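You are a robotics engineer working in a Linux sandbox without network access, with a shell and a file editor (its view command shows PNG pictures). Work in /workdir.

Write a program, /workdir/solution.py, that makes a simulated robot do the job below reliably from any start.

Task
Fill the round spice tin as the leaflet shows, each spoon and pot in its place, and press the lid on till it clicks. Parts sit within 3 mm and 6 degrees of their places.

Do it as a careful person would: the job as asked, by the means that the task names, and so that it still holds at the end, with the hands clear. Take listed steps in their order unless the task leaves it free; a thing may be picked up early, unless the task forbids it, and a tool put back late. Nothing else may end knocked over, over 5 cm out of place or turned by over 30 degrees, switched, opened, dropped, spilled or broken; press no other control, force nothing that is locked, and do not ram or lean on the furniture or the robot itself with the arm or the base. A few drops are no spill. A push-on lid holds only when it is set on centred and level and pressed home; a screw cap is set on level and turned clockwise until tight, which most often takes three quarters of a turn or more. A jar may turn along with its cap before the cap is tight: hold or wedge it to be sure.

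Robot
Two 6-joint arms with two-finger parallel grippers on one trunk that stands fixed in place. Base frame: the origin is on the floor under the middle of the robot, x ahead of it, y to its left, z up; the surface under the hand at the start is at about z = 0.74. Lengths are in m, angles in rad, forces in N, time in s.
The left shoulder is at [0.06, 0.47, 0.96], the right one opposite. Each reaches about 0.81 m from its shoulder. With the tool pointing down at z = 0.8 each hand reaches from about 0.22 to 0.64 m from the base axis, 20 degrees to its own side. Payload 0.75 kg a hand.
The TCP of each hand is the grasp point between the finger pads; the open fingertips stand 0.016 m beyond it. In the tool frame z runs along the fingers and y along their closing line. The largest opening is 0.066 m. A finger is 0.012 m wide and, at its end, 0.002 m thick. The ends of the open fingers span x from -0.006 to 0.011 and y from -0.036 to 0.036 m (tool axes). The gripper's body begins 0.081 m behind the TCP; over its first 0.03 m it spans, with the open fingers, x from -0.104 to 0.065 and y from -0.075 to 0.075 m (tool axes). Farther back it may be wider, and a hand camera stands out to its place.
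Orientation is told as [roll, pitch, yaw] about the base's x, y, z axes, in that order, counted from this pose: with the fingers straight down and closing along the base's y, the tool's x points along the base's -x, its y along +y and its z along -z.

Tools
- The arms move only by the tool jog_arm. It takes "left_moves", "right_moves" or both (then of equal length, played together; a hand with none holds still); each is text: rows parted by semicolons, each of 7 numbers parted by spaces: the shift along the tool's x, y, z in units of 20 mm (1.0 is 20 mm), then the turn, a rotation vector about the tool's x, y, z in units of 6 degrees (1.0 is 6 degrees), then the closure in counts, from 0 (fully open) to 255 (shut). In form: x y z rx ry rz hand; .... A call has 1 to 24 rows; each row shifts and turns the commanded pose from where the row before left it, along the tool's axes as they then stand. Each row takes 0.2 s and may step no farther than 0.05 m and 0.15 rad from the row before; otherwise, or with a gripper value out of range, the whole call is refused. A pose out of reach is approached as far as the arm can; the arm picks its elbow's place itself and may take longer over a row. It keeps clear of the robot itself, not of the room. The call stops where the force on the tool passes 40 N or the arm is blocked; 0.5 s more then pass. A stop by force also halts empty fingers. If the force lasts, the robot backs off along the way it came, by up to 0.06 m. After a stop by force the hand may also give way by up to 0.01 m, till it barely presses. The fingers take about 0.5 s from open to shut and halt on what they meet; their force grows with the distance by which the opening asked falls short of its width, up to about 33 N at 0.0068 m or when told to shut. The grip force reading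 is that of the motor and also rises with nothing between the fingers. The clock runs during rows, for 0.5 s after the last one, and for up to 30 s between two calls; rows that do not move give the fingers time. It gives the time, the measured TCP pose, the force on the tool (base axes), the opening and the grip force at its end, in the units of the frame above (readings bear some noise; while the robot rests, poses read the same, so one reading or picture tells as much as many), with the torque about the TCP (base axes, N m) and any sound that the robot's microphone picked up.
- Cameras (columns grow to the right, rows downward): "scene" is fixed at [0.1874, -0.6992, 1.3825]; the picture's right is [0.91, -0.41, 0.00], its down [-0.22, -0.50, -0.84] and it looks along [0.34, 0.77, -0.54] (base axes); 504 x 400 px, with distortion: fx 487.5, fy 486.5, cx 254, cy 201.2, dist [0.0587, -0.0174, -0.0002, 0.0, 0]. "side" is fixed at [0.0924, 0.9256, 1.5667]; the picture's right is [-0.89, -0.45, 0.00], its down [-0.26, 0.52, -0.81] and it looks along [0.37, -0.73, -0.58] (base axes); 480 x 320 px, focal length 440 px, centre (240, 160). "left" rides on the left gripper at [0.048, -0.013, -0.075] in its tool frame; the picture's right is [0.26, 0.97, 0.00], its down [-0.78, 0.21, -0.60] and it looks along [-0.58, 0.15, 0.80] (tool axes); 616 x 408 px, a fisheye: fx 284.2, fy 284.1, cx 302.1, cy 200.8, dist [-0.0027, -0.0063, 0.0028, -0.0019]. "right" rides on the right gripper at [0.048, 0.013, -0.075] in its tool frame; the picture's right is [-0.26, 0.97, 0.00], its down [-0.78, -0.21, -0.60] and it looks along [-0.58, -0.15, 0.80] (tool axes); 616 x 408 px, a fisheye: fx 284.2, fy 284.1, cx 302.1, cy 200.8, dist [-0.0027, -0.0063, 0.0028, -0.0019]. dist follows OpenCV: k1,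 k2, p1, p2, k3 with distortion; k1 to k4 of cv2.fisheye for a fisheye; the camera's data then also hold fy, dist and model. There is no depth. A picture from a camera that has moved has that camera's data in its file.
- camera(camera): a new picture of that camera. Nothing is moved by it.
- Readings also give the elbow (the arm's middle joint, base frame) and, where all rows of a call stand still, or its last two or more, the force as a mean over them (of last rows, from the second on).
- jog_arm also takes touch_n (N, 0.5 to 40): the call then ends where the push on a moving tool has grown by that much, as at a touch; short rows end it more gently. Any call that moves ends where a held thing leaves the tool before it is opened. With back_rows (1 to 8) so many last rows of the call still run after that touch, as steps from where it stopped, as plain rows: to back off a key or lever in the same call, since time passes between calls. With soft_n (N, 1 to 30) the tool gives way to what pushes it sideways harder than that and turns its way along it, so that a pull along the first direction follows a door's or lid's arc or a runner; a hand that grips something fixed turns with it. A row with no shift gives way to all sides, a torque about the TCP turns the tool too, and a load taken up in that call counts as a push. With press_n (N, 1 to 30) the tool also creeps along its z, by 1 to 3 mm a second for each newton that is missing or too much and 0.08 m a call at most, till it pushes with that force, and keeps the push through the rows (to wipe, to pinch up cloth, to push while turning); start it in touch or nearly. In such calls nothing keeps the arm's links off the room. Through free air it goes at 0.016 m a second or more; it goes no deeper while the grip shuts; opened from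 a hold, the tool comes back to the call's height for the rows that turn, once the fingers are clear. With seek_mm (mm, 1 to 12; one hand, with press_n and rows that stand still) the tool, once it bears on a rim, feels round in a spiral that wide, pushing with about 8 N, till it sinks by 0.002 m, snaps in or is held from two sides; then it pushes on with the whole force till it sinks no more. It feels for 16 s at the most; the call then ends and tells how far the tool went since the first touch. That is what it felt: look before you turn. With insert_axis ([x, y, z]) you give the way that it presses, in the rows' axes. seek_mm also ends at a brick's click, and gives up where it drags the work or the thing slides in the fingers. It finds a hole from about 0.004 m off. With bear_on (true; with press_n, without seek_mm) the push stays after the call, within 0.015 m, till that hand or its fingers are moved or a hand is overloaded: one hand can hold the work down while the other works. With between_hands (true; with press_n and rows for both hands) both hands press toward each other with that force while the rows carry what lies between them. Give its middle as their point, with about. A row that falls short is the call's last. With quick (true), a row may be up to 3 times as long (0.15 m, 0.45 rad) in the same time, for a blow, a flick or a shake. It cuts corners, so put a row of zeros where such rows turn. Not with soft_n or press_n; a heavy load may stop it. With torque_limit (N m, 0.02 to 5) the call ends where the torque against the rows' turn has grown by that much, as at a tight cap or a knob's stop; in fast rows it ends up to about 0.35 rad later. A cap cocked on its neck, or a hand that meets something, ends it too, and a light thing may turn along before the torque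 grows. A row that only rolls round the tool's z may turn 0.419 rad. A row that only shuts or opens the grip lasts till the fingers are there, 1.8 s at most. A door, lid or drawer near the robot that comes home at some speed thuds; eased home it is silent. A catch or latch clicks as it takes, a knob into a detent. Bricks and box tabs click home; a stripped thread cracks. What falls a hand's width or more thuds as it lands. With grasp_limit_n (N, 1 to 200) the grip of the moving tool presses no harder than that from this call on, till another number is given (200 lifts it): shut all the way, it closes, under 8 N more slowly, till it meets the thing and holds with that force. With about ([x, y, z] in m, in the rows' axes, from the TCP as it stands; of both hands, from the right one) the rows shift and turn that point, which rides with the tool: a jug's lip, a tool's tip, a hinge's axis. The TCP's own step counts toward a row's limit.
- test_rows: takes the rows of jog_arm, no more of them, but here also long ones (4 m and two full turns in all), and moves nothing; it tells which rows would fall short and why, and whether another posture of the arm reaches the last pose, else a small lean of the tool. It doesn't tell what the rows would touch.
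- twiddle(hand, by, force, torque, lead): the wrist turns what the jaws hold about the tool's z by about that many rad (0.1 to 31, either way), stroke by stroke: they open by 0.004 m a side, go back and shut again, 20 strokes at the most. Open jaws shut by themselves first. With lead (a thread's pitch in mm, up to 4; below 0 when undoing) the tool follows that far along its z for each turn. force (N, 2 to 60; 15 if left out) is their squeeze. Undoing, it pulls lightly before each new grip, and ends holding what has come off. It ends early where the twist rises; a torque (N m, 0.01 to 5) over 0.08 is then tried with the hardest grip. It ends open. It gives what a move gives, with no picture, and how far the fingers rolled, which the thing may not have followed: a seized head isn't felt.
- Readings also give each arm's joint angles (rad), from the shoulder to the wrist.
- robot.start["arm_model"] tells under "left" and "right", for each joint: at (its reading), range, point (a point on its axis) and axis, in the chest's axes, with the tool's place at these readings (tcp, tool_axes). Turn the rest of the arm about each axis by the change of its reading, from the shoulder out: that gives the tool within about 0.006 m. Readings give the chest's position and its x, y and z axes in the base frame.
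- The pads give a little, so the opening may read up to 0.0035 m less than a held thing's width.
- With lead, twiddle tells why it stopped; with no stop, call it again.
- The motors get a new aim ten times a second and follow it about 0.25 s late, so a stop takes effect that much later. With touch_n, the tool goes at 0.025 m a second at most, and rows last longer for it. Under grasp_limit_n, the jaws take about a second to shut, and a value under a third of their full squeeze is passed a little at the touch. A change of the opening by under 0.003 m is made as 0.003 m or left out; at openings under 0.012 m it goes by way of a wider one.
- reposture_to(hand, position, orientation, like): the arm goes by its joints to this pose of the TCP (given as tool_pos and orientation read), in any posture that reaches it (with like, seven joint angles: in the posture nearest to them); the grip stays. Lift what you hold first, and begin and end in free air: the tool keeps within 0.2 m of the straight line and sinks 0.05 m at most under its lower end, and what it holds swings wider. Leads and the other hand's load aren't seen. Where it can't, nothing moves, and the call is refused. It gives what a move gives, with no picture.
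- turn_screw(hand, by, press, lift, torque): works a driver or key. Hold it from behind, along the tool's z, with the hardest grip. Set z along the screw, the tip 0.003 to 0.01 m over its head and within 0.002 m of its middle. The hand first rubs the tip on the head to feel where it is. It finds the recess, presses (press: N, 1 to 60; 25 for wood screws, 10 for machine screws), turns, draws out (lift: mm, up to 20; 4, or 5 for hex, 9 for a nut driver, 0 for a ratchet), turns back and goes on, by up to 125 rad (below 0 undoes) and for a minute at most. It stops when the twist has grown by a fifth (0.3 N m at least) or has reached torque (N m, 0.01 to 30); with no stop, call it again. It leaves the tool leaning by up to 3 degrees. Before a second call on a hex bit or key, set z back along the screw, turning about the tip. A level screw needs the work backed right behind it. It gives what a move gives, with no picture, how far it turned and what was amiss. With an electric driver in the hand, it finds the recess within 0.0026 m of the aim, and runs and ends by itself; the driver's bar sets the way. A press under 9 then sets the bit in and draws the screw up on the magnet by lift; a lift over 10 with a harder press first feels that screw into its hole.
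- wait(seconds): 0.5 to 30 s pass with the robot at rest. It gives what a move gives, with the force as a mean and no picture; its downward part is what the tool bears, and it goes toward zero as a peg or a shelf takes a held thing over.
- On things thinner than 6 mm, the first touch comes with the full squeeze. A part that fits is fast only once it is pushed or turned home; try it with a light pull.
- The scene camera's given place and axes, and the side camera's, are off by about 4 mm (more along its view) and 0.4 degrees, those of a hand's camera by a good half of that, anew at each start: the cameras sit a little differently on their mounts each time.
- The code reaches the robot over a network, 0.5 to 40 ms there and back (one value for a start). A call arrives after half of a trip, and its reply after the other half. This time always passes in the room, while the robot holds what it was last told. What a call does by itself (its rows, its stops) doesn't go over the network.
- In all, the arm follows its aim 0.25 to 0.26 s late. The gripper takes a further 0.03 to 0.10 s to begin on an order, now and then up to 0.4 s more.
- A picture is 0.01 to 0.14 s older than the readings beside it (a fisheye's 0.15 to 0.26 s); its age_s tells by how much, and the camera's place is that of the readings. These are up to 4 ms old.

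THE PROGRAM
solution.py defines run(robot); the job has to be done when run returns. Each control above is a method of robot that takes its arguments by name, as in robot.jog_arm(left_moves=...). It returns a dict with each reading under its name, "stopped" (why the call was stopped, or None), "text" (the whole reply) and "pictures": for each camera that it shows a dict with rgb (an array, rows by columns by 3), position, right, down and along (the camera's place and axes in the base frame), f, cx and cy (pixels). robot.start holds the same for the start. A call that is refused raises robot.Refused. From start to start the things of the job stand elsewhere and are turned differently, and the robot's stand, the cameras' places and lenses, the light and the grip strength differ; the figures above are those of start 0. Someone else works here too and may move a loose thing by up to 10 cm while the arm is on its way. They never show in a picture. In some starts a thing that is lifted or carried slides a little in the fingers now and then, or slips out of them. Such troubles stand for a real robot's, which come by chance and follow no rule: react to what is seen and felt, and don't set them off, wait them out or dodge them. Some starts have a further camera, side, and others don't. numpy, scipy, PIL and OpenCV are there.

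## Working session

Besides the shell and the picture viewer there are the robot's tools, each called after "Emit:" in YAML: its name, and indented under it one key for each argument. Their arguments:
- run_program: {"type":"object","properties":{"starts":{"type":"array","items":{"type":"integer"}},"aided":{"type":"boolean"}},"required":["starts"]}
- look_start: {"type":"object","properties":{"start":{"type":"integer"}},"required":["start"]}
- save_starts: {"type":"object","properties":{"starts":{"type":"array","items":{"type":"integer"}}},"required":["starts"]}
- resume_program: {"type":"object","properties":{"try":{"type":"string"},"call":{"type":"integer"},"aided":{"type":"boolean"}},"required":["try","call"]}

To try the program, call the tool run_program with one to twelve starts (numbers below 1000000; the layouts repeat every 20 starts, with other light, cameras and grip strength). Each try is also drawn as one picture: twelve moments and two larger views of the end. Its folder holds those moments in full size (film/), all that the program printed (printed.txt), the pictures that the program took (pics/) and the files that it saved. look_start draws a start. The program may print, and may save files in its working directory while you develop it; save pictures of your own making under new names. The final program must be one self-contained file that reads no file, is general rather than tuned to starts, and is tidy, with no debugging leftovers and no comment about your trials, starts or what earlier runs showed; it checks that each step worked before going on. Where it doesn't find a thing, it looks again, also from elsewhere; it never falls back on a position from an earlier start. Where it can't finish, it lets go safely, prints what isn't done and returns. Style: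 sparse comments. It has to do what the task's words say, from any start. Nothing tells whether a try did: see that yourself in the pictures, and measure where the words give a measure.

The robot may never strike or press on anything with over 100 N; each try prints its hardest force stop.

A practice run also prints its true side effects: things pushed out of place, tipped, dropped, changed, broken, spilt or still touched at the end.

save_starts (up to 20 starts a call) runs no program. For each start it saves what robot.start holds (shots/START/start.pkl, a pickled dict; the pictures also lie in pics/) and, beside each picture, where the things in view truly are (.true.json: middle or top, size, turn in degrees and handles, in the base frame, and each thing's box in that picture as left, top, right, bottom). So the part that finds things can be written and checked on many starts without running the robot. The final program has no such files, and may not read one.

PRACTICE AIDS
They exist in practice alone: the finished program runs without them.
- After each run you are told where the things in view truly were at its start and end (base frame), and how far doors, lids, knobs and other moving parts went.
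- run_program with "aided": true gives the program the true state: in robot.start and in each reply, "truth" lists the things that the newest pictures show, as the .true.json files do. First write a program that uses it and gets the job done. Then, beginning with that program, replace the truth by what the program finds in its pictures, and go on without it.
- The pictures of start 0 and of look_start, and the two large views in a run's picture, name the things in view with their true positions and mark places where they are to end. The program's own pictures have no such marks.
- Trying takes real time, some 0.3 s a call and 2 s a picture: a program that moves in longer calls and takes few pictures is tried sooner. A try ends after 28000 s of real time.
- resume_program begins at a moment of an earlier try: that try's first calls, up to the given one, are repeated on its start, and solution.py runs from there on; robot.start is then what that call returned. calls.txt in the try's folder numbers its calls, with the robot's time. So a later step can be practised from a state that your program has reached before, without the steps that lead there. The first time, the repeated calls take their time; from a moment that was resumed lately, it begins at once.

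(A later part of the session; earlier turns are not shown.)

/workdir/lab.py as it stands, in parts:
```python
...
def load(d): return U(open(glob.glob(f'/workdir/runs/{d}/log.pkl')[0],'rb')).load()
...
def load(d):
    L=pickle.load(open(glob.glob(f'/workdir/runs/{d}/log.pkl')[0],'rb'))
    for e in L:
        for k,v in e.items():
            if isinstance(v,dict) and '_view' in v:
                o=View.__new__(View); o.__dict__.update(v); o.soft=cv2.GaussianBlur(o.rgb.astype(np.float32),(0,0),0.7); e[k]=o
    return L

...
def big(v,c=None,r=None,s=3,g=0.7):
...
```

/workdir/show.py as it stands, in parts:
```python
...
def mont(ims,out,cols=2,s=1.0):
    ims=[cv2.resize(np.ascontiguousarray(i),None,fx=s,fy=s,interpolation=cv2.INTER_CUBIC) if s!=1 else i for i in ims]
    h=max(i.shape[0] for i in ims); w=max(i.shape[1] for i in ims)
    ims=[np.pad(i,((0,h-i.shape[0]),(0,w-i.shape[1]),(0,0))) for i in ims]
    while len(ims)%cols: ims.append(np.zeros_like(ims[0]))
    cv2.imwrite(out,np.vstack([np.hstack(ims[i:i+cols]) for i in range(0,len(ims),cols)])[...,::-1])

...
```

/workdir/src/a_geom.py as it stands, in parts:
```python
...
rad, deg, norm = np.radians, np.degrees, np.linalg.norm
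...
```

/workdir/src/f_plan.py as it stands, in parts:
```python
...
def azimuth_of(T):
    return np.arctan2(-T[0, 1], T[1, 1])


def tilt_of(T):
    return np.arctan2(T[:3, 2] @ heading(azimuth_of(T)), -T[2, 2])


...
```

```bash
cd /workdir; cat src/g_job.py; cat lv.py tm.py lab.py
```

```text
# ---------------------------------------------------------------- the job

FREE_HEIGHT, CLEAR_HEIGHT, HOVER = TABLE + 0.21, TABLE + 0.085, 0.035
# Calibration views: azimuth from the shoulder's bearing, tilt, distance, bearing in the picture (degrees, m).
SIGHTS = [(0, 0, 0.21, 18), (0, 30, 0.2, 18), (45, 28, 0.22, 15), (75, 0, 0.24, 26), (0, -15, 0.22, 20), (0, 10, 0.33, 28),
          (-75, 0, 0.24, 26), (-45, 28, 0.22, 15), (0, 42, 0.22, 15), (-30, 8, 0.27, 33), (30, 8, 0.27, 33),
          (35, 50, 0.21, 8), (-35, 50, 0.21, 8)]
# Spots that a survey looks at, for the left hand and mirrored for the right.
SURVEY = [(0.34, 0.13), (0.36, -0.04), (0.52, -0.02), (0.5, 0.13), (0.67, 0.11)]


class Job:
    def __init__(self, robot):
        self.robot = robot
        self.left, self.right = self.arms = [Arm(robot, name) for name in ("left", "right")]
        self.things = leaflet()
        self.lid = self.things[-1]
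        self.tin, self.working, self.ground = None, None, []

    # moving

    def travel(self, arm, T):
        way = [arm.raised(U, FREE_HEIGHT) for U in (arm.pose, T) if U[2, 3] < FREE_HEIGHT - 0.02]
        arm.swing(*way, T)

    def park(self, arm):
        side = np.sign(arm.shoulder[1])
        self.travel(arm, hand_pose([0.33, 0.33 * side, TABLE + 0.3], -0.5 * side))
        self.working = None

    def go(self, arm, T):
        if self.working not in (None, arm):
            self.park(self.working)
        self.working = arm
        self.travel(arm, T)

    def wake(self):
        for arm in self.arms:
            arm.anchor(shifted(arm.read, 0.02 * UP))
            self.park(arm)

    def look_at(self, arm, point, distance=0.27, aside=0.0):
        """A view of the point from as steep as the arm can."""
        for tilt in rad(np.arange(0, 45, 5)):
            T = arm.viewpoint(point, arm.bearing(point) + aside, tilt, distance)
            if arm.slack(T) > 0.03:
                self.go(arm, T)
                return arm.look()
        return None

    # seeing

    def search_tin(self):
        for x, y in ((0.42, -0.1), (0.35, -0.24), (0.42, 0.05), (0.58, -0.15)):
            point = np.array([x, y, TABLE])
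            view = self.look_at(self.right, point, 0.33)
            fit = view and find_tin(view, point)
            if fit:
                return upright(np.r_[fit.pose[:2, 3], TABLE], yaw_of(fit.pose))
        raise Trouble("the tin was not found")

    def calibrate(self):
        """Learns each arm's reading errors from views of the empty tin."""
        tin = self.search_tin()
        middle = tin[:3, 3] + RING_HEIGHT * UP
        sights, tints = [], []
        for arm in (self.right, self.left):
            views, colours = [], []
            for azimuth, tilt, distance, bearing in SIGHTS:
                T = arm.viewpoint(middle, arm.bearing(middle) + rad(azimuth), rad(tilt), distance, rad(bearing))
                if arm.slack(T) > 0.02:
                    arm.swing(T) if views else self.go(arm, T)
                    views.append(arm.look())
            arm.mount = fit_mount(views)
            for view in views:
                view.mount = arm.mount
                fit = find_tin(view, middle, 0.16)
                note('cal', h=arm.name, v=view, T=fit and fit.pose, w=fit and fit.weight, share=fit and fit.share)
                if fit:
                    fit.pose = turned_like(fit.pose, tin)
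                    sights.append((arm, view, fit))
                    tints.append(socket_tints(view, fit.pose))
                    colours.append(floor_colour(view, fit.pose))
            if len(colours) < 4:
                raise Trouble("the %s hand had too few views of the tin" % arm.name)
            arm.white = np.median(colours, 0)
        tin, misses = fit_errors(self.arms, sights, tin)
        tints = np.nanmedian(tints, 0)
        self.tin = sixth_turn(tin, np.minimum(tints, np.roll(tints, -1)).argmax())
        self.ground += list(circle(self.tin[:3, 3], TIN_RADIUS, 16)[0])
        note('calib', tin=self.tin, misses=misses, tints=tints, errors=[a.errors for a in self.arms])

    def survey(self):
        """Finds everything that is not yet in its place."""
        views = []
        for arm in sorted(self.arms, key=lambda arm: arm is not self.working):
            views += [self.look_at(arm, np.array([x, y * np.sign(arm.shoulder[1]), TABLE + 0.04])) for x, y in SURVEY]
        views = [view for view in views if view]
        for v in views: note('survey', v=v)
        loose = [thing for thing in self.things if not thing.seated]
        taken = [thing.pose[:2, 3] for thing in self.things if thing.seated]
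        taken += [p for p in apply(self.tin, SOCKETS)[:, :2]
                  if all(thing.pose is None or norm(thing.pose[:2, 3] - p) > 0.015 for thing in self.things)]
        for kind in (Spoon, Pot, Lid):
            things = [thing for thing in loose if isinstance(thing, kind)]
            if not things:
                continue
            spots = [(score, T) for score, T in spots_of(things[0], views, 14) if all(norm(T[:2, 3] - p) > 0.015 for p in taken)]
            for thing, pose in zip(things, kind.assign(things, spots, views)):
                thing.pose = pose
                if pose is not None:
                    self.ground += list(circle(pose[:3, 3], thing.solids[0][2] + 0.005, 16)[0])
        note('found', poses={t.name + str(i): t.pose for i, t in enumerate(self.things)})

    def see_tin(self, view):
        """The tin as this view has it."""
        view.screens = [(apply(thing.pose, [x, y, top]), radius + 0.001)
                        for thing in self.things if thing.pose is not None for x, y, radius, top in thing.solids[-1:]]
        fit = Fit([view], tin_outline, self.tin, [0.004, 0.004, 0.003, 0.01, 0.01, 0.02], (8, 5, 3, 2, 2))
        view.screens = []
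        note('tin', v=view, T=fit.pose, share=fit.share, count=fit.count)
        if fit.share < 0.4 or fit.count < 25:
            raise Trouble("the tin is not where it was")
        return fit.pose

    def sight_of_tin(self, arm, T):
        """T steepened and drawn back until the camera has half of the tin in view."""
        ahead = heading(azimuth_of(T))
        steep = hand_pose(T[:3, 3], azimuth_of(T), min(tilt_of(T), rad(38)))
        to_tin = self.tin[:3, 3] + RING_HEIGHT * UP - (steep @ arm.mount)[:3, 3]
        back = max(-to_tin[2] * np.tan(tilt_of(steep)) - to_tin @ ahead, 0)
        return max((shifted(steep, -d * ahead) for d in back + np.array([0, -0.02, 0.02, -0.04, 0.04, 0.07])),
                   key=lambda U: min(arm.slack(U), 0.03))

    def see_standing(self, view, thing):
        fit = thing.fit(view, [shifted(thing.pose, dz * UP) for dz in (0, 0.004, -0.004)], STANDING)
        if not fit:
            raise Trouble("the %s is not where it was" % thing.name)
        thing.pose = fit.pose

    def see_held(self, arm, thing, held):
        """The view and the thing's pose in the tool's frame."""
        view = arm.look()
        pose, axes = view.tool @ held, rot(azimuth_of(view.tool) * UP)
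        at = frame(thing.grip_point)
        guesses = [nudged(pose @ at, np.r_[slide * UP, pitch * axes[:, 1]]) @ inv(at)
                   for pitch in rad([0, 6, -6, 14, -14]) for slide in (0, -0.004, 0.004, -0.008)]
        fit = thing.fit(view, guesses, HELD, HELD_TURN, axes) if arm.opening > 0.002 else None
        if not fit:
            raise Trouble("the %s is not in the hand" % thing.name)
        thing.pose = fit.pose
        return view, inv(view.tool) @ fit.pose

    # handling

    def pick(self, thing, plan):
        """Returns the thing's pose in the tool's frame."""
        arm, before = plan.arm, thing.pose

        def grip_pose():
            if plan.keyed:
                return upright(apply(thing.pose, thing.grip_point), yaw_of(thing.pose) - yaw_of(before)) @ frame(-apply(before, thing.grip_point)) @ plan.start
            return shifted(plan.start, apply(thing.pose, thing.grip_point) - apply(before, thing.grip_point))

        self.go(arm, shifted(plan.start, HOVER * UP))
        arm.grip(plan.width + GAPE)
        self.see_standing(arm.look(), thing)
        arm.settle(shifted(grip_pose(), 0.025 * UP), PAD, within=0.001, height=0.003, turn=rad(2))
        arm.move(grip_pose(), speed=0.06)
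        self.see_standing(arm.look(), thing)
        arm.settle(grip_pose(), PAD, within=0.001, turn=rad(2), tries=4)
        held = inv(arm.pose) @ thing.pose
        arm.grip(0, rows=5)
        note('gripped', name=thing.name, opening=arm.opening, held=held)
        if not 0.002 < arm.opening < plan.width + 0.003:
            raise Trouble("the %s was not gripped" % thing.name)
        return shifted(held, [0, -apply(held, thing.grip_point)[1], 0])

    def put(self, thing, plan, held, place):
        arm = plan.arm

        def aim(tin, height):
            return hand_for(plan, held, shifted(tin @ place, height * UP))

        arm.move(shifted(arm.pose, 0.025 * UP), speed=0.06)
        over = arm.raised(plan.end, CLEAR_HEIGHT + thing.grip_height)
        arm.swing(*carry_path(arm, arm.pose, self.sight_of_tin(arm, over), over[2, 3]))
        view, held = self.see_held(arm, thing, held)
        tin = self.see_tin(view)
        arm.swing(arm.raised(aim(tin, 0), over[2, 3]))
        arm.move(aim(tin, thing.entry + 0.005), speed=0.08)
        for _ in range(3):
            view, held = self.see_held(arm, thing, held)
            arm.settle(aim(tin, thing.entry + 0.004), held[:3, 3], turn=rad(1.5))
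            arm.move(aim(tin, thing.drop), speed=0.04, learn=False)
            view, held = self.see_held(arm, thing, held)
            miss = thing.pose[:3, 3] - (tin @ place)[:3, 3]
            note('down', name=thing.name, miss=miss, lean=lean_of(thing.pose))
            if miss[2] < 0.5 * thing.entry and norm(miss[:2]) < 0.004:
                break
            arm.move(aim(tin, thing.entry + 0.006), speed=0.05, learn=False)
        else:
            raise Trouble("the %s did not go in" % thing.name)
        arm.grip(arm.opening + RELEASE + 0.002, rows=4)
        arm.move(shifted(arm.pose, HOVER * UP), speed=0.06)
        thing.pose = upright((tin @ place)[:3, 3], yaw_of(thing.pose))
        view = arm.look()
        self.see_standing(view, thing)
        thing.seated = thing.sits(self.see_tin(view))

    def step(self, thing):
        """One move of the thing toward its place."""
        scene = Scene(self.tin, [other for other in self.things if other is not thing], self.ground)
        ways = [(thing.place, False)]
        if isinstance(thing, Spoon):
            ways = [(thing.place, True)] if norm(thing.pose[:2, 3] - self.tin[:2, 3]) < TIN_RADIUS else ways + [(self.things[1].place, False)]
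        plans = [(best_grip(self.arms, scene, thing, self.tin @ place, keyed), place) for place, keyed in ways]
        plans = [(plan.merit - (place is not thing.place), plan, place) for plan, place in plans if plan]
        if not plans:
            raise Trouble("no grip was found for the %s" % thing.name)
        _, plan, place = max(plans, key=lambda item: item[0])
        self.put(thing, plan, self.pick(thing, plan), place)
# usage: lv.py run [text from to] | [pic i j k ...]
from lab import *
import lab
lab.note=lambda *a,**k:0
def tru(TR,name,T):
    c=apply(T,[0,0,{'spoon':.031,'lid':.032,'spice tin':.022}.get(name,.027)]); t=[t for t in TR if t['name'].endswith(name)]
    if not t: return ''
    t=min(t,key=lambda t:norm(c-t['centre'])); return '| err %s yaw %d tilt %d'%((c-t['centre'])*1e3,t['yaw'],t['tilt'])
def txt(L,a=0,b=10**9,calls=False):
    n=0; TR=[]; np.set_printoptions(precision=1)
    for i,e in enumerate(L):
        t=e['tag']
        if t=='call': n=e['n']
        if t=='call' and e['r'].get('truth'): TR=e['r']['truth']
        if not a<=i<b: continue
        P=lambda T:'%s yaw %.0f lean %.1f'%(T[:3,3]*1e3,deg(yaw_of(T)),deg(lean_of(T)))
        if t=='call':
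            r=e['r']
            if calls or r.get('stopped') or 'sound' in r.get('text','').lower() or 'hear' in r.get('text',''):
                h='left' if 'left_moves' in e['kw'] else 'right'
                print(i,'#',n,e['name'],h,round(r.get('time',0),1),r.get('stopped'),np.array(r.get(h+'_tool_pos',0))*1e3,np.array(r.get(h+'_force',0)),r.get(h+'_opening'),[r[k] for k in r if 'sound' in k])
        elif t=='fit': print(i,'#',n,'fit',e['name'],'%.2f/%d n%d'%(e['share'],e['count'],e['n']),P(e['T']),'d',(e['T'][:3,3]-e['guess'][:3,3])*1e3,tru(TR,e['name'],e['T']))
        elif t=='tin': print(i,'#',n,'tin','%.2f/%d'%(e['share'],e['count']),P(e['T']),tru(TR,'spice tin',e['T']))
        elif t=='plan': print(i,'#',n,'PLAN',e['name'],e['h'],'merit %.1f tilt %.0f az %.0f -> %.0f'%(e['merit'],deg(np.arccos(-e['start'][2,2])),deg(azimuth_of(e['start'])),deg(azimuth_of(e['end']))))
        elif t=='gripped': print(i,'#',n,'gripped',e['opening'])
        elif t=='down': print(i,'#',n,'down',e['miss']*1e3,'lean %.1f'%deg(e['lean']))
        elif t=='sits': print(i,'#',n,'SITS',e['name'],e['miss'][:3]*1e3,deg(e['miss'][3:]))
        elif t=='calib': print(i,'#',n,'calib',P(e['tin']),np.abs(e['misses']).mean(0))
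        elif t=='msg': print(i,'#',n,'MSG',e['text'])
def pic(L,idx,out='v/a.png',cols=3):
    ims=[]
    for i in idx:
        e=L[i]; v=e['v']
        if e['tag']=='fit':
            th=[t for t in leaflet() if t.name==e['name']][0]; T=e['T']
            r={'spoon':(77,51),'lid':(308,204)}.get(th.name,(154,102)); im,d=big(v,v.project(apply(T,th.grip_point*(.65 if th.name=='spoon' else 1))),r,308/r[0],.75); O=th.outline(v,T)
        else: im,d=big(v,s=1,g=.75); T=e.get('T'); O=tin_outline
        if T is not None:
            for p,_,_ in O(apply(inv(T),v.eye)):
                if len(p): d(v.project(apply(T,p)),(255,0,255),1)
        cv2.putText(im,str(i),(5,20),0,.7,(255,255,0),2); ims.append(im)
    mont(ims,out,min(cols,len(ims)))
if __name__=='__main__':
    L=load(sys.argv[1]); m=sys.argv[2] if len(sys.argv)>2 else 't'; a=[int(x) for x in sys.argv[3:]]
    if m=='p': pic(L,a)
    else: txt(L,*a,calls=m=='c')
from lab import *
L=load(sys.argv[1]); P={}; tp=None
for e in L:
    if e['tag']=='call':
        r=e['r']
        for t in r.get('truth') or []:
            if not any(k in t['name'] for k in sys.argv[2:]): continue
            p=(t['centre'],t['yaw'],t['tilt']); seen=P.setdefault(t['name'],[])
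            if not any(norm(np.array(p[0])-q[0])<.0012 and abs(p[1]-q[1])<1.5 for q in seen): seen.append(p); print(e['n'],r['time'],t['name'],p,r.get('left_tool_pos'),r.get('right_tool_pos'))
import pickle, glob, sys, os, numpy as np, cv2
from show import *
np.set_printoptions(precision=2,suppress=True,linewidth=170)
for f in sorted(glob.glob('/workdir/src/[a-z]_*.py')): exec(compile(open(f).read(),f,'exec'))
class U(pickle.Unpickler):
    def find_class(s,m,n):
        if not m.startswith(('numpy','builtins','collections','copyreg')) and n in globals(): return globals()[n]
        return super().find_class(m,n)
def load(d): return U(open(glob.glob(f'/workdir/runs/{d}/log.pkl')[0],'rb')).load()
def gam(im,g=0.7): return (255*(im/255.)**g).astype(np.uint8)
def load(d):
    L=pickle.load(open(glob.glob(f'/workdir/runs/{d}/log.pkl')[0],'rb'))
    for e in L:
        for k,v in e.items():
            if isinstance(v,dict) and '_view' in v:
                o=View.__new__(View); o.__dict__.update(v); o.soft=cv2.GaussianBlur(o.rgb.astype(np.float32),(0,0),0.7); e[k]=o
    return L

class FR:
    def __init__(s,st): s.start=st
def big(v,c=None,r=None,s=3,g=0.7):
    H,W=v.rgb.shape[:2]
    if c is None: x0,y0,x1,y1=0,0,W,H
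    else:
        rx,ry=(r,r) if np.isscalar(r) else r
        x0=int(np.clip(c[0]-rx,0,W-2*rx)); y0=int(np.clip(c[1]-ry,0,H-2*ry)); x1,y1=x0+2*rx,y0+2*ry
    im=cv2.resize(gam(v.rgb[y0:y1,x0:x1],g),None,fx=s,fy=s,interpolation=cv2.INTER_CUBIC)
    def dots(px,col=(255,0,0),rr=1):
        for p in np.reshape(px,(-1,2)):
            if np.abs(p).max()<1e4: cv2.circle(im,tuple(int(round(t*16)) for t in (p-[x0,y0]+.5)*s-.5),int(rr*16),col,-1,cv2.LINE_AA,4)
    return im,dots

def recal(d):
    """redo the calibration of a logged run; its views get poses in the true frame"""
    from truth import truth
    L=load(d); s=int(d.split('start')[1])%20; st=L[0]['r']; arms={h:Arm(FR(st),h) for h in('left','right')}
    tin=[e for e in L if e['tag']=='calib'][0]['tin']; S=[]
    for e in L:
        if e['tag']=='cal':
            a=arms[e['h']]; a.mount=e['v'].mount; f=find_tin(e['v'],tin[:3,3],.16)
            if f: f.pose=turned_like(f.pose,tin); S.append((a,e['v'],f))
    tin,m=fit_errors(list(arms.values()),S,tin); tr={}
    for t in truth(s): tr.setdefault(t['name'],[]).append(t)
    t=tr['spice tin'][0]; T0=upright([*t['centre'][:2],TABLE],rad(t['yaw']))
    for e in L:
        if 'v' in e and 'h' in e: e['v'].tool=T0@inv(tin)@arms[e['h']].pose_at(e['v'].q)
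    return L,tr,T0,m
def D9():
    D=pickle.load(open('/workdir/D9.pkl','rb')); out={}
    for s,(V,tr,T0) in D.items():
        W=[]
        for k,h,d in V:
            o=View.__new__(View); o.__dict__.update(d); W.append((k,h,o))
        out[s]=(W,tr,T0)
    return out
```

```bash
cd /workdir; python3 lv.py 013_start0 t 80; echo; python3 lv.py 013_start3 t 80;  python3 tm.py 013_start3 tin rest
```

```text
95 # 73 calib [ 429.  -113.3  740. ] yaw -85 lean 0.0 [0.3 0.4 0.6 0.6 0.5 0.4]
137 # 104 fit spoon 0.64/32 n8 [654.3 125.  747.9] yaw -88 lean 0.6 d [ 1.5  1.4 -0.1] | err [ 4.3  4.3 -0.1] yaw -86 tilt 0
138 # 104 fit spoon 0.63/36 n8 [654.3 125.7 748.2] yaw -96 lean 0.2 d [1.5 2.1 0.2] | err [4.2 4.8 0.2] yaw -86 tilt 0
139 # 104 fit spoon 0.68/38 n8 [654.3 126.1 747.9] yaw -76 lean 0.1 d [ 1.5  2.5 -0.1] | err [ 4.3  5.  -0.1] yaw -86 tilt 0
140 # 104 fit spoon 0.54/22 n8 [659.4  53.8 748. ] yaw -110 lean 0.2 d [-0.6 -0.2 -0. ] | err [ 4.4  2.7 -0. ] yaw -86 tilt 0
141 # 104 fit spoon 0.79/46 n8 [662.6  55.9 748.5] yaw -90 lean 0.4 d [2.6 1.9 0.5] | err [7.7 4.7 0.5] yaw -86 tilt 0
142 # 104 fit spoon 0.66/39 n8 [659.4  56.1 747.8] yaw -76 lean 0.2 d [-0.6  2.1 -0.2] | err [ 4.4  5.  -0.2] yaw -86 tilt 0
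143 # 104 fit spoon 0.58/26 n8 [ 377.8 -185.1  747.8] yaw -154 lean 0.0 d [-1.4 -0.3 -0.2] | err [-277.2 -236.1   -0.2] yaw -86 tilt 0
144 # 104 fit spoon 0.14/9 n8 [ 392.4 -178.9  748. ] yaw 0 lean 0.2 d [13.2  5.9  0. ] | err [-262.7 -229.9    0. ] yaw -86 tilt 0
145 # 104 fit spoon 0.00/0 n8 [ 379.2 -184.8  748. ] yaw 0 lean 0.0 d [0. 0. 0.] | err [-275.8 -235.8    0. ] yaw -86 tilt 0
146 # 104 fit spoon 0.00/0 n8 [ 384.  -154.8  748. ] yaw 0 lean 0.0 d [0. 0. 0.] | err [-271.  -205.8    0. ] yaw -86 tilt 0
147 # 104 fit spoon 0.42/14 n8 [ 403.3 -146.9  747.1] yaw -15 lean 0.4 d [19.3  7.9 -0.9] | err [-251.9 -197.9   -0.9] yaw -86 tilt 0
148 # 104 fit spoon 0.57/32 n8 [ 384.  -153.1  747.5] yaw -118 lean 0.0 d [ 0.   1.7 -0.5] | err [-271.  -204.1   -0.5] yaw -86 tilt 0
150 # 104 fit lid 0.69/168 n1 [ 675.  -130.2  739.8] yaw 0 lean 0.3 d [ 3.   0.6 -0.2] | err [ 6.9  3.7 -0.2] yaw 91 tilt 0
151 # 104 fit lid 0.62/111 n1 [ 674.9 -129.1  740.5] yaw -0 lean 0.8 d [2.9 1.7 0.5] | err [6.7 4.5 0.5] yaw 91 tilt 0
152 # 104 fit lid 0.65/126 n1 [ 674. -131.  740.] yaw -0 lean 0.2 d [ 2.  -0.2  0. ] | err [5.9 3.  0. ] yaw 91 tilt 0
153 # 104 fit lid 0.45/78 n1 [ 427.7 -113.4  735.8] yaw 4 lean 1.5 d [-0.7  3.  -4.2] | err [-240.1   21.4   -4.2] yaw 91 tilt 0
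154 # 104 fit lid 0.33/68 n1 [ 430.5 -116.2  738. ] yaw -1 lean 2.4 d [ 2.1  0.2 -2. ] | err [-236.9   16.6   -2. ] yaw 91 tilt 0
155 # 104 fit lid 0.44/102 n1 [ 433.2 -112.1  737.4] yaw -1 lean 1.9 d [ 4.8  4.3 -2.6] | err [-234.4   22.9   -2.7] yaw 91 tilt 0
157 # 104 PLAN spoon left merit -3.1 tilt 52 az -20 -> -75
158 # 104 PLAN spoon left merit -2.4 tilt 52 az -20 -> -115
165 # 110 fit spoon 0.84/51 n8 [658.2  56.  748.4] yaw -84 lean 0.3 d [-4.4  0.1  0.4] | err [3.2 5.2 0.4] yaw -86 tilt 0
170 # 114 fit spoon 0.82/51 n8 [657.1  55.9 748.6] yaw -84 lean 0.3 d [-1.2 -0.1  0.2] | err [2.  5.1 0.6] yaw -86 tilt 0
175 # 118 gripped 0.0062
180 # 122 fit spoon 0.71/32 n5 [370.5 -79.3 823.9] yaw -127 lean 13.3 d [ 4.2 -0.   0.6] | err [7.  1.6 1.1] yaw -71 tilt 10
181 # 122 tin 0.80/193 [ 429.3 -113.1  740. ] yaw -85 lean 0.2 | err [ 7.2  2.9 -0. ] yaw -85 tilt 0
186 # 126 fit spoon 0.76/31 n15 [ 395.1 -181.   771.4] yaw -51 lean 2.6 d [-1.4  4.   4.6] | err [6.8 2.8 4.4] yaw -70 tilt 6
192 # 131 fit spoon 0.74/26 n10 [ 395.6 -185.7  761. ] yaw -15 lean 2.1 d [-1.6  4.7 -4. ] | err [ 5.8  2.2 -1.1] yaw -70 tilt 2
193 # 131 down [-0.4 -1.8 18.1] lean 2.1
197 # 134 fit spoon 0.69/29 n100 [ 394.1 -178.5  766.1] yaw -13 lean 2.9 d [-0.7  2.4  3.7] | err [5.5 4.  3.1] yaw -69 tilt 4
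209 # 145 fit spoon 0.83/30 n5 [ 395.8 -186.4  764.3] yaw 21 lean 0.8 d [-0.7  2.2 -0. ] | err [6.2 3.5 2.3] yaw -69 tilt 3
210 # 145 down [-0.1 -2.5 21.4] lean 0.8
214 # 148 fit spoon 0.76/25 n5 [ 393.8 -178.5  761.3] yaw 22 lean 1.9 d [-0.6  1.5  0. ] | err [5.3 4.7 2.3] yaw -69 tilt 2
225 # 158 fit spoon 0.78/28 n5 [ 395.1 -184.4  763.8] yaw 57 lean 1.3 d [-1.2  3.1  0. ] | err [5.4 5.  1.8] yaw -70 tilt 1
226 # 158 down [-0.9 -0.5 20.9] lean 1.3

95 # 73 calib [ 406.1 -116.3  740. ] yaw -78 lean 0.0 [0.3 0.4 0.5 0.5 0.4 0.3]
137 # 104 fit spoon 0.60/33 n8 [655.  129.1 747.6] yaw -82 lean 0.0 d [ 1.   0.7 -0.4] | err [-6.   4.1 -0.4] yaw -86 tilt 0
138 # 104 fit spoon 0.73/43 n8 [655.4 129.3 747.9] yaw -93 lean 0.2 d [ 1.4  0.9 -0.1] | err [-5.6  4.2 -0.1] yaw -86 tilt 0
139 # 104 fit spoon 0.77/44 n8 [654.9 128.7 747.8] yaw -81 lean 0.3 d [ 0.9  0.3 -0.2] | err [-6.1  3.9 -0.2] yaw -86 tilt 0
140 # 104 fit spoon 0.67/38 n8 [660.   59.  747.6] yaw -81 lean 0.4 d [ 0.   0.2 -0.4] | err [-5.9  4.2 -0.4] yaw -86 tilt 0
141 # 104 fit spoon 0.76/45 n8 [662.6  60.5 748.4] yaw -87 lean 0.1 d [2.6 1.7 0.4] | err [-3.4  5.5  0.4] yaw -86 tilt 0
142 # 104 fit spoon 0.80/47 n8 [659.6  59.2 747.9] yaw -75 lean 0.2 d [-0.4  0.4 -0.1] | err [-6.3  4.3 -0.1] yaw -86 tilt 0
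143 # 104 fit spoon 0.48/21 n8 [ 363.9 -188.7  747.9] yaw -19 lean 0.1 d [-3.3  5.7 -0.1] | err [-302.1 -243.6   -0.1] yaw -86 tilt 0
144 # 104 fit spoon 0.00/0 n8 [ 367.2 -194.4  748. ] yaw 0 lean 0.0 d [0. 0. 0.] | err [-298.8 -249.4    0. ] yaw -86 tilt 0
145 # 104 fit spoon 0.00/0 n8 [ 367.2 -194.4  748. ] yaw -0 lean 0.0 d [0. 0. 0.] | err [-298.8 -249.4    0. ] yaw -86 tilt 0
146 # 104 fit spoon 0.00/0 n8 [342.  -93.6 748. ] yaw -0 lean 0.0 d [0. 0. 0.] | err [-324.  -148.6    0. ] yaw -86 tilt 0
147 # 104 fit spoon 0.30/13 n8 [ 327.7 -103.9  748.3] yaw -20 lean 0.1 d [-14.3 -10.3   0.3] | err [-338.3 -158.9    0.3] yaw -86 tilt 0
148 # 104 fit spoon 0.39/22 n8 [346.6 -98.9 748.1] yaw -172 lean 0.2 d [ 4.6 -5.3  0.1] | err [-319.4 -153.8    0.1] yaw -86 tilt 0
149 # 104 fit spoon 0.10/6 n8 [308.6  82.9 747.8] yaw 16 lean 0.0 d [-3.4  3.7 -0.2] | err [-352.4  -42.1   -0.2] yaw -86 tilt 0
150 # 104 fit spoon 0.14/8 n8 [311.1  88.2 749.2] yaw 15 lean 0.0 d [-0.9  9.   1.2] | err [-349.9  -36.8    1.2] yaw -86 tilt 0
151 # 104 fit spoon 0.00/0 n8 [312.   79.2 748. ] yaw 0 lean 0.0 d [0. 0. 0.] | err [-349.   -45.8    0. ] yaw -86 tilt 0
153 # 104 fit lid 0.68/140 n1 [ 643.8 -111.8  740.2] yaw 0 lean 0.3 d [ 1.8 -0.2  0.2] | err [-5.2  3.1  0.2] yaw 90 tilt 0
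154 # 104 fit lid 0.61/128 n1 [ 643.8 -110.6  740. ] yaw 0 lean 0.6 d [ 1.8  1.  -0. ] | err [-5.3  4.1 -0. ] yaw 90 tilt 0
155 # 104 fit lid 0.61/135 n1 [ 643.6 -111.4  740.7] yaw -0 lean 0.1 d [1.6 0.2 0.7] | err [-5.4  3.6  0.7] yaw 90 tilt 0
156 # 104 fit lid 0.42/68 n1 [ 404.1 -116.1  736.7] yaw -3 lean 1.7 d [-1.5  2.7 -3.3] | err [-244.7   -0.2   -3.3] yaw 90 tilt 0
157 # 104 fit lid 0.39/75 n1 [ 407.4 -118.1  738.2] yaw -6 lean 1.4 d [ 1.8  0.7 -1.8] | err [-242.    -3.8   -1.8] yaw 90 tilt 0
158 # 104 fit lid 0.44/109 n1 [ 410.6 -114.8  735.3] yaw -1 lean 1.6 d [ 5.   4.  -4.7] | err [-238.3    1.1   -4.7] yaw 90 tilt 0
160 # 104 PLAN spoon left merit -3.3 tilt 52 az -25 -> -78
161 # 104 PLAN spoon left merit -2.9 tilt 52 az -25 -> -118
168 # 110 fit spoon 0.73/45 n8 [659.   59.4 748.1] yaw -84 lean 0.4 d [-0.7  0.1  0.1] | err [-7.1  4.5  0.1] yaw -86 tilt 0
173 # 114 fit spoon 0.79/49 n8 [657.5  59.9 747.9] yaw -81 lean 0.4 d [-1.4  0.5 -0.2] | err [-8.5  5.1 -0.1] yaw -86 tilt 0
179 # 119 gripped 0.007
184 # 123 fit spoon 0.72/36 n5 [356.7 -80.9 818.6] yaw 156 lean 12.5 d [-0.3 -2.7 -0.1] | err [-5.9  4.5  0.9] yaw -78 tilt 13
185 # 123 tin 0.77/196 [ 406.7 -116.4  739.6] yaw -78 lean 0.2 | err [-4.4  2.6 -0.4] yaw -78 tilt 0
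190 # 127 fit spoon 0.64/28 n100 [ 382.  -190.8  765. ] yaw -170 lean 1.0 d [-0.3  0.9 -4. ] | err [-7.   4.7 -3. ] yaw -78 tilt 1
197 # 133 fit spoon 0.60/21 n100 [ 388.  -203.1  754.4] yaw -87 lean 13.8 d [  4.9 -11.8   5.7] | err [-4.1 -1.4  1.5] yaw -78 tilt 4
198 # 133 down [  5.4 -12.3  11.8] lean 13.8
202 # 136 fit spoon 0.60/28 n100 [ 379.7 -179.9  766. ] yaw -145 lean 0.9 d [-3.4  9.2  4. ] | err [-5.6  2.8  6. ] yaw -78 tilt 9
208 # 141 fit spoon 0.71/17 n10 [ 383.8 -190.6  748. ] yaw 157 lean 3.3 d [ 1.  -0.1 -2. ] | err [-5.8  2.2  3.9] yaw -78 tilt 5
209 # 141 down [1.2 0.3 5.4] lean 3.3
214 # 145 fit spoon 0.54/31 n24 [ 385.5 -197.1  743.9] yaw -74 lean 0.4 d [ 2.8 -6.2  1.3] | err [-4.7 -1.3  0.9] yaw -74 tilt 17
215 # 145 tin 0.24/21 [ 403.4 -112.9  740. ] yaw -77 lean 0.5 | err [-6.4 -6.9  0. ] yaw -82 tilt 0
1 0.8 spice tin ([0.411, -0.119, 0.762], -78.0, 0) [0.3197, 0.1512, 1.0295] [0.3848, -0.1628, 0.9824]
1 0.8 spice tin lid ([0.649, -0.115, 0.772], 90.0, 0) [0.3197, 0.1512, 1.0295] [0.3848, -0.1628, 0.9824]
8 13.8 cone rest ([0.425, -0.355, 0.746], -90.0, 0) [0.3282, 0.3316, 1.0446] [0.4055, -0.1363, 0.8758]
55 92.6 spoon rest ([0.663, 0.09, 0.753], -86.0, 0) [0.4373, -0.0527, 0.871] [0.3288, -0.3311, 1.0485]
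102 161.0 cone rest ([0.567, -0.355, 0.746], -90.0, 0) [0.3324, 0.3253, 1.0472] [0.5916, -0.1602, 0.9368]
106 179.4 spice tin leaflet ([0.877, -0.025, 0.873], -93.0, 0) [0.6581, 0.0536, 0.8375] [0.3338, -0.3308, 1.0477]
120 193.1 spoon rest ([0.661, 0.091, 0.753], -87.0, 0) [0.6528, 0.0521, 0.8314] [0.3328, -0.3316, 1.0482]
131 209.1 spice tin ([0.412, -0.12, 0.762], -78.0, 0) [0.3845, -0.1939, 0.8127] [0.3321, -0.3318, 1.0493]
134 212.5 spice tin ([0.411, -0.108, 0.762], -81.0, 0) [0.3803, -0.1862, 0.8199] [0.332, -0.3319, 1.0495]
138 216.0 spice tin ([0.41, -0.107, 0.762], -82.0, 0) [0.3835, -0.194, 0.8188] [0.3319, -0.3319, 1.0495]
```

View /workdir/start0/pics/000_scene.png

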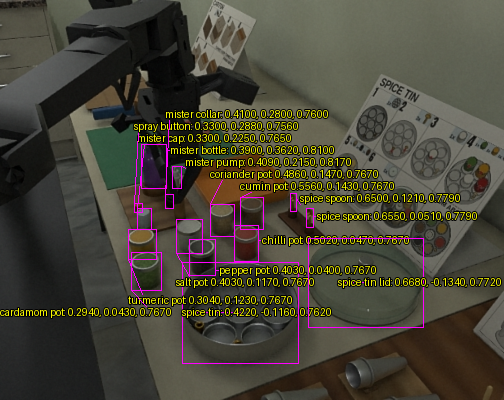

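```bash
cd /workdir; cat > an34.py <<'E'
from lab import *
ims=[]
for run,idx in (('013_start0',(170,180,186,192)),('013_start3',(190,197))):
    L=load(run)
    for i in idx:
        v=L[i]['v']; im,d=big(v,(330,260),(120,140),2,.75); cv2.putText(im,str(i),(5,20),0,.7,(255,255,0),2); ims.append(im)
mont(ims,'v/a.png',3)
E
python3 an34.py; for r in 010_start0 011_start0 012_start0 012_start3; do echo $r; python3 lv.py $r t 80 | grep -E "PLAN|gripped"; done
```

```text
010_start0
124 # 90 PLAN spoon left merit -2.9 tilt 56 az -14 -> -75
140 # 103 gripped 0.017
011_start0
124 # 90 PLAN spoon left merit -2.8 tilt 56 az -14 -> -75
138 # 101 gripped 0.0051
012_start0
142 # 104 PLAN spoon left merit -4.3 tilt 48 az 3 -> -75
163 # 122 gripped 0.0165
012_start3
142 # 104 PLAN spoon right merit -2.8 tilt 0 az 19 -> 72
```

View /workdir/v/a.png

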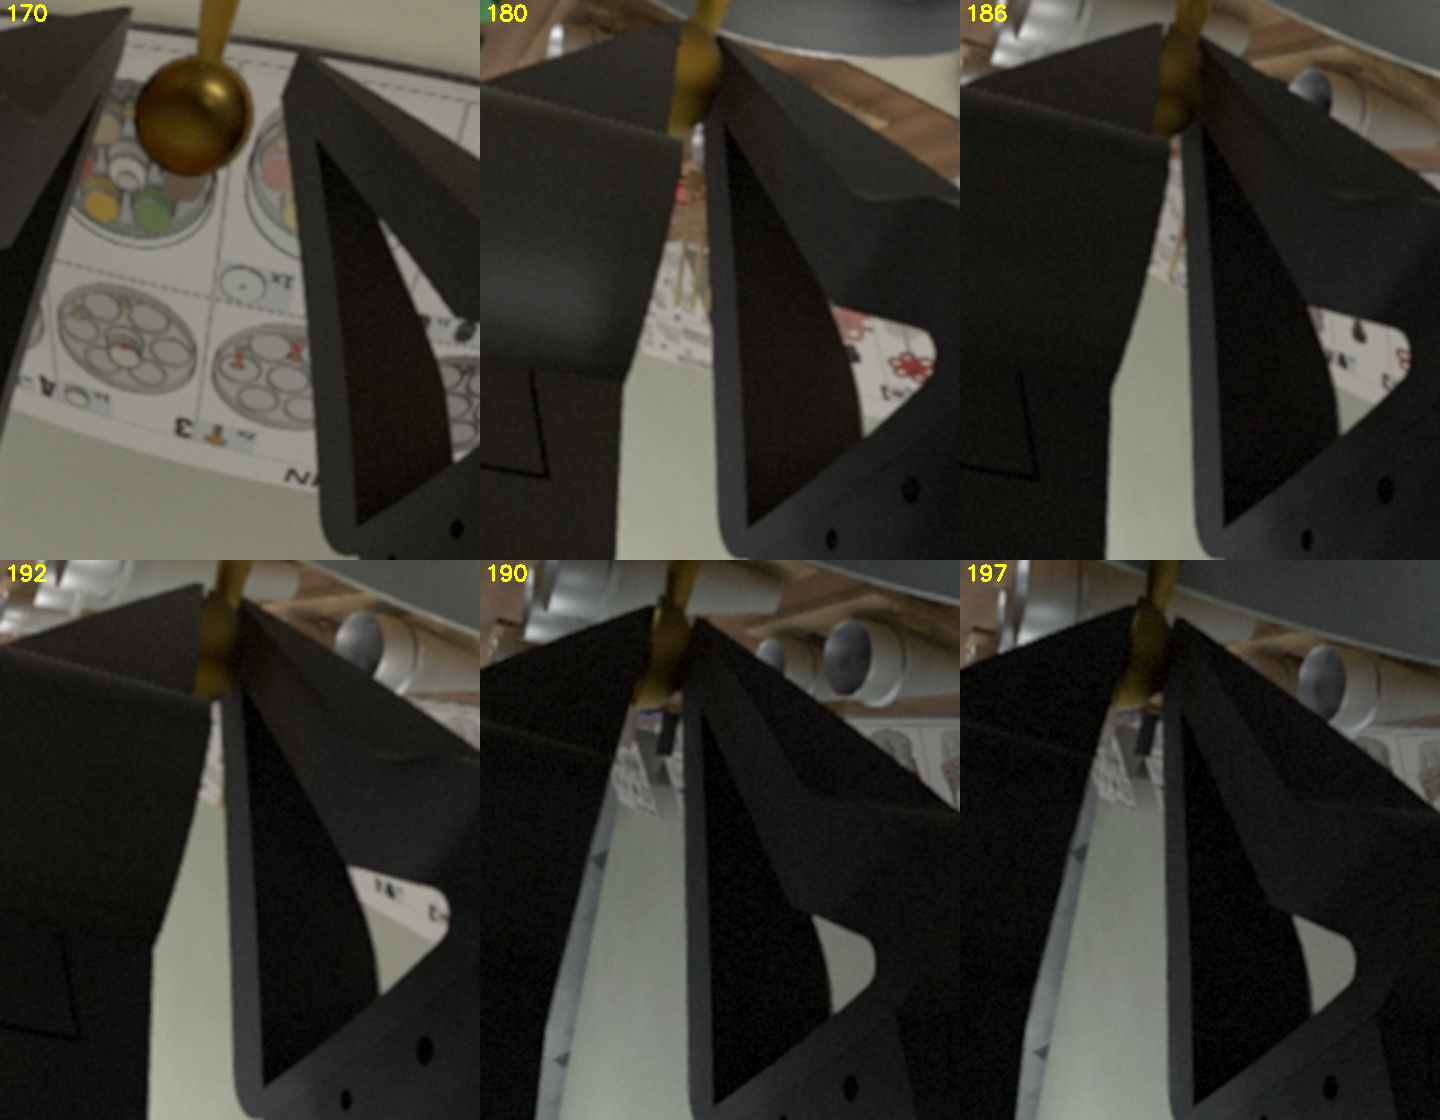

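```bash
cd /workdir; cat > an34.py <<'E'
from lab import *
ims=[]
for run,idx in (('013_start0',(180,186,192)),('013_start3',(190,197,208))):
    L=load(run)
    for i in idx:
        v=L[i]['v']; im,d=big(v,(345,100),(80,100),2.5,.75); cv2.putText(im,str(i),(5,20),0,.7,(255,255,0),2); ims.append(im)
mont(ims,'v/a.png',3)
E
python3 an34.py
```

```text
(no output)
```

View /workdir/v/a.png

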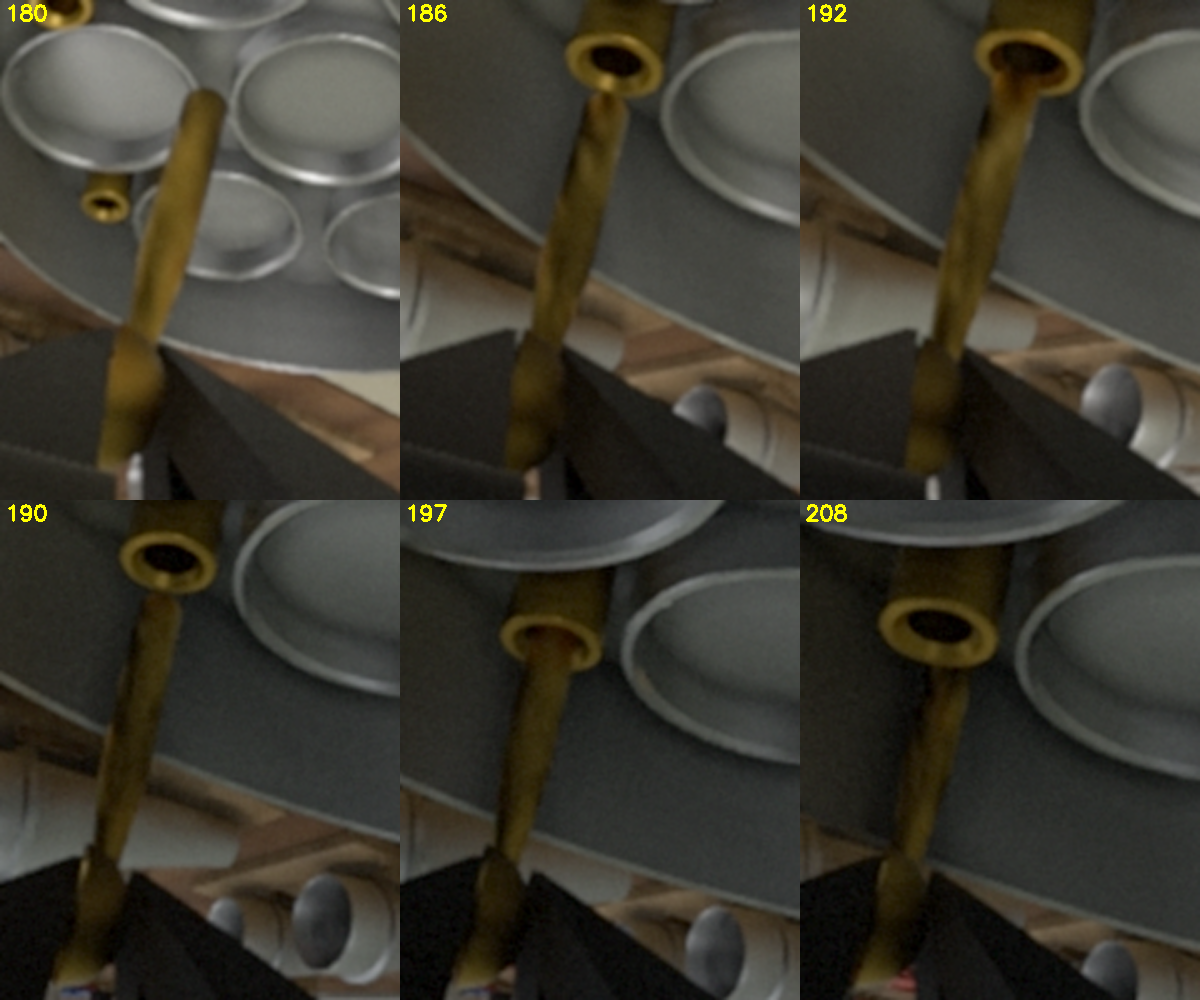

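```bash
cd /workdir; cat > an35.py <<'E'
from lab import *
for run in ('011_start0','013_start0','013_start3'):
    L=load(run); g=[i for i,e in enumerate(L) if e['tag']=='gripped'][0]; print(run)
    for i in range(g-6,min(g+40,len(L))):
        e=L[i]
        if e['tag']=='call':
            r=e['r']
            if r.get('truth'): TR=r['truth']
            if e['name']=='jog_arm' and i<g+20: print('   ',e['n'],np.array(r['left_tool_pos'])*1e3,r['left_force'],r['left_opening'])
        if e['tag']=='fit':
            v=e['v']; t=min([t for t in TR if t['name']=='spice spoon'],key=lambda t:norm(t['centre']-v.tool[:3,3]))
            print(i,'az %.1f tilt %.1f roll %.1f'%(deg(azimuth_of(v.tool)),deg(tilt_of(v.tool)),deg(np.arcsin(v.tool[2,1]))),t['centre'],t['yaw'],t['tilt'],[k for k in t if k not in('centre','yaw','tilt','name')] if i<g else '')
E
python3 an35.py
```

```text
011_start0
    97 [659.2  68.9 800.6] [-7.2, 6.9, 4.0] 0.03
135 az -14.1 tilt 55.6 roll -0.1 [0.655, 0.051, 0.779] -86.0 0 ['size', 'foot_top_z']
    100 [659.5  68.3 803.5] [-6.8, 6.7, 3.5] 0.03
    101 [659.6  67.5 803.7] [-8.8, 8.0, 3.3] 0.0051
    102 [657.4  67.7 820.4] [6.8, -5.8, -5.6] 0.0051
    103 [506.6  14.  888.3] [7.0, -3.9, -5.8] 0.0046
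    104 [502.7  13.6 887. ] [8.0, -6.3, -4.4] 0.0046
013_start0
170 az -20.1 tilt 51.1 roll 0.2 [0.655, 0.051, 0.779] -86.0 0 ['size', 'foot_top_z']
    115 [657.8  66.8 801.7] [-11.4, 9.1, 3.2] 0.03
    116 [658.8  64.5 806.4] [-11.2, 11.0, 3.0] 0.03
    117 [657.9  66.1 803.3] [5.5, -3.9, 1.0] 0.03
    118 [657.2  65.7 803.1] [-5.1, 6.0, 2.1] 0.0062
    119 [656.8  64.8 823.1] [10.9, -9.2, -5.0] 0.0062
    120 [370.3 -86.4 882.5] [5.0, -6.3, -3.9] 0.0062
180 az -75.5 tilt 38.2 roll 0.3 [0.363, -0.088, 0.853] -71.0 10 
    123 [ 395.1 -177.7  881.1] [-7.6, 13.2, 0.5] 0.0057
    124 [ 398.7 -179.4  828.3] [-8.8, 11.7, 3.9] 0.0051
186 az -75.0 tilt 51.2 roll -3.9 [0.389, -0.185, 0.798] -70.0 6 
    127 [ 401.3 -182.1  827.7] [2.7, -3.3, 2.4] 0.0051
    128 [ 399.1 -180.9  825.2] [-1.1, 0.4, 0.9] 0.0051
    129 [ 400.1 -184.8  822.5] [2.9, -3.6, 9.3] 0.0051
192 az -75.1 tilt 55.5 roll -3.1 [0.39, -0.189, 0.793] -70.0 2 
    132 [ 399.9 -179.5  823.9] [8.1, -12.1, -5.6] 0.0051
197 az -74.7 tilt 57.0 roll -3.3 [0.389, -0.184, 0.794] -69.0 4 
209 az -74.8 tilt 61.2 roll -3.9 [0.39, -0.19, 0.793] -69.0 3 
214 az -75.4 tilt 60.9 roll -3.6 [0.389, -0.184, 0.79] -69.0 2 
013_start3
173 az -24.8 tilt 51.2 roll 0.1 [0.647, 0.124, 0.779] -84.0 0 ['size', 'foot_top_z']
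    115 [652.7  51.8 802.7] [11.1, -10.2, -5.7] 0.03
    116 [656.3  51.8 811.6] [-0.2, 0.3, -3.5] 0.03
    117 [656.1  52.1 811.1] [11.4, -10.9, -6.6] 0.03
    118 [656.1  52.1 811.3] [10.5, -10.2, -7.2] 0.03
    119 [655.1  51.7 812.6] [0.4, 0.3, 0.0] 0.007
    120 [652.8  52.1 831.4] [11.2, -9.3, -6.1] 0.007
    121 [361.3 -98.1 877.1] [3.5, -5.0, -4.1] 0.007
184 az -78.2 tilt 37.7 roll -0.1 [0.364, -0.092, 0.848] -78.0 13 
    124 [ 383.8 -194.1  880.9] [-8.4, 15.1, 2.0] 0.007
    125 [ 383.1 -194.6  828.3] [-9.1, 14.4, 3.1] 0.007
190 az -78.2 tilt 50.3 roll 0.1 [0.389, -0.196, 0.799] -78.0 1 
    128 [ 383.5 -194.5  827.9] [0.9, -0.1, 1.4] 0.007
    129 [ 383.1 -194.5  827.3] [-4.5, 7.6, 2.0] 0.007
    130 [ 383.1 -194.2  827. ] [-7.0, 11.6, 2.8] 0.007
    131 [ 384.5 -193.9  812.7] [1.7, -4.5, 2.4] 0.007
197 az -78.1 tilt 51.4 roll 0.0 [0.389, -0.195, 0.783] -78.0 4 
202 az -78.1 tilt 45.8 roll -1.1 [0.385, -0.183, 0.791] -78.0 9 
208 az -78.4 tilt 49.9 roll -0.5 [0.388, -0.192, 0.775] -78.0 5 
214 az -78.9 tilt 49.8 roll -0.6 [0.39, -0.196, 0.774] -74.0 17 
```

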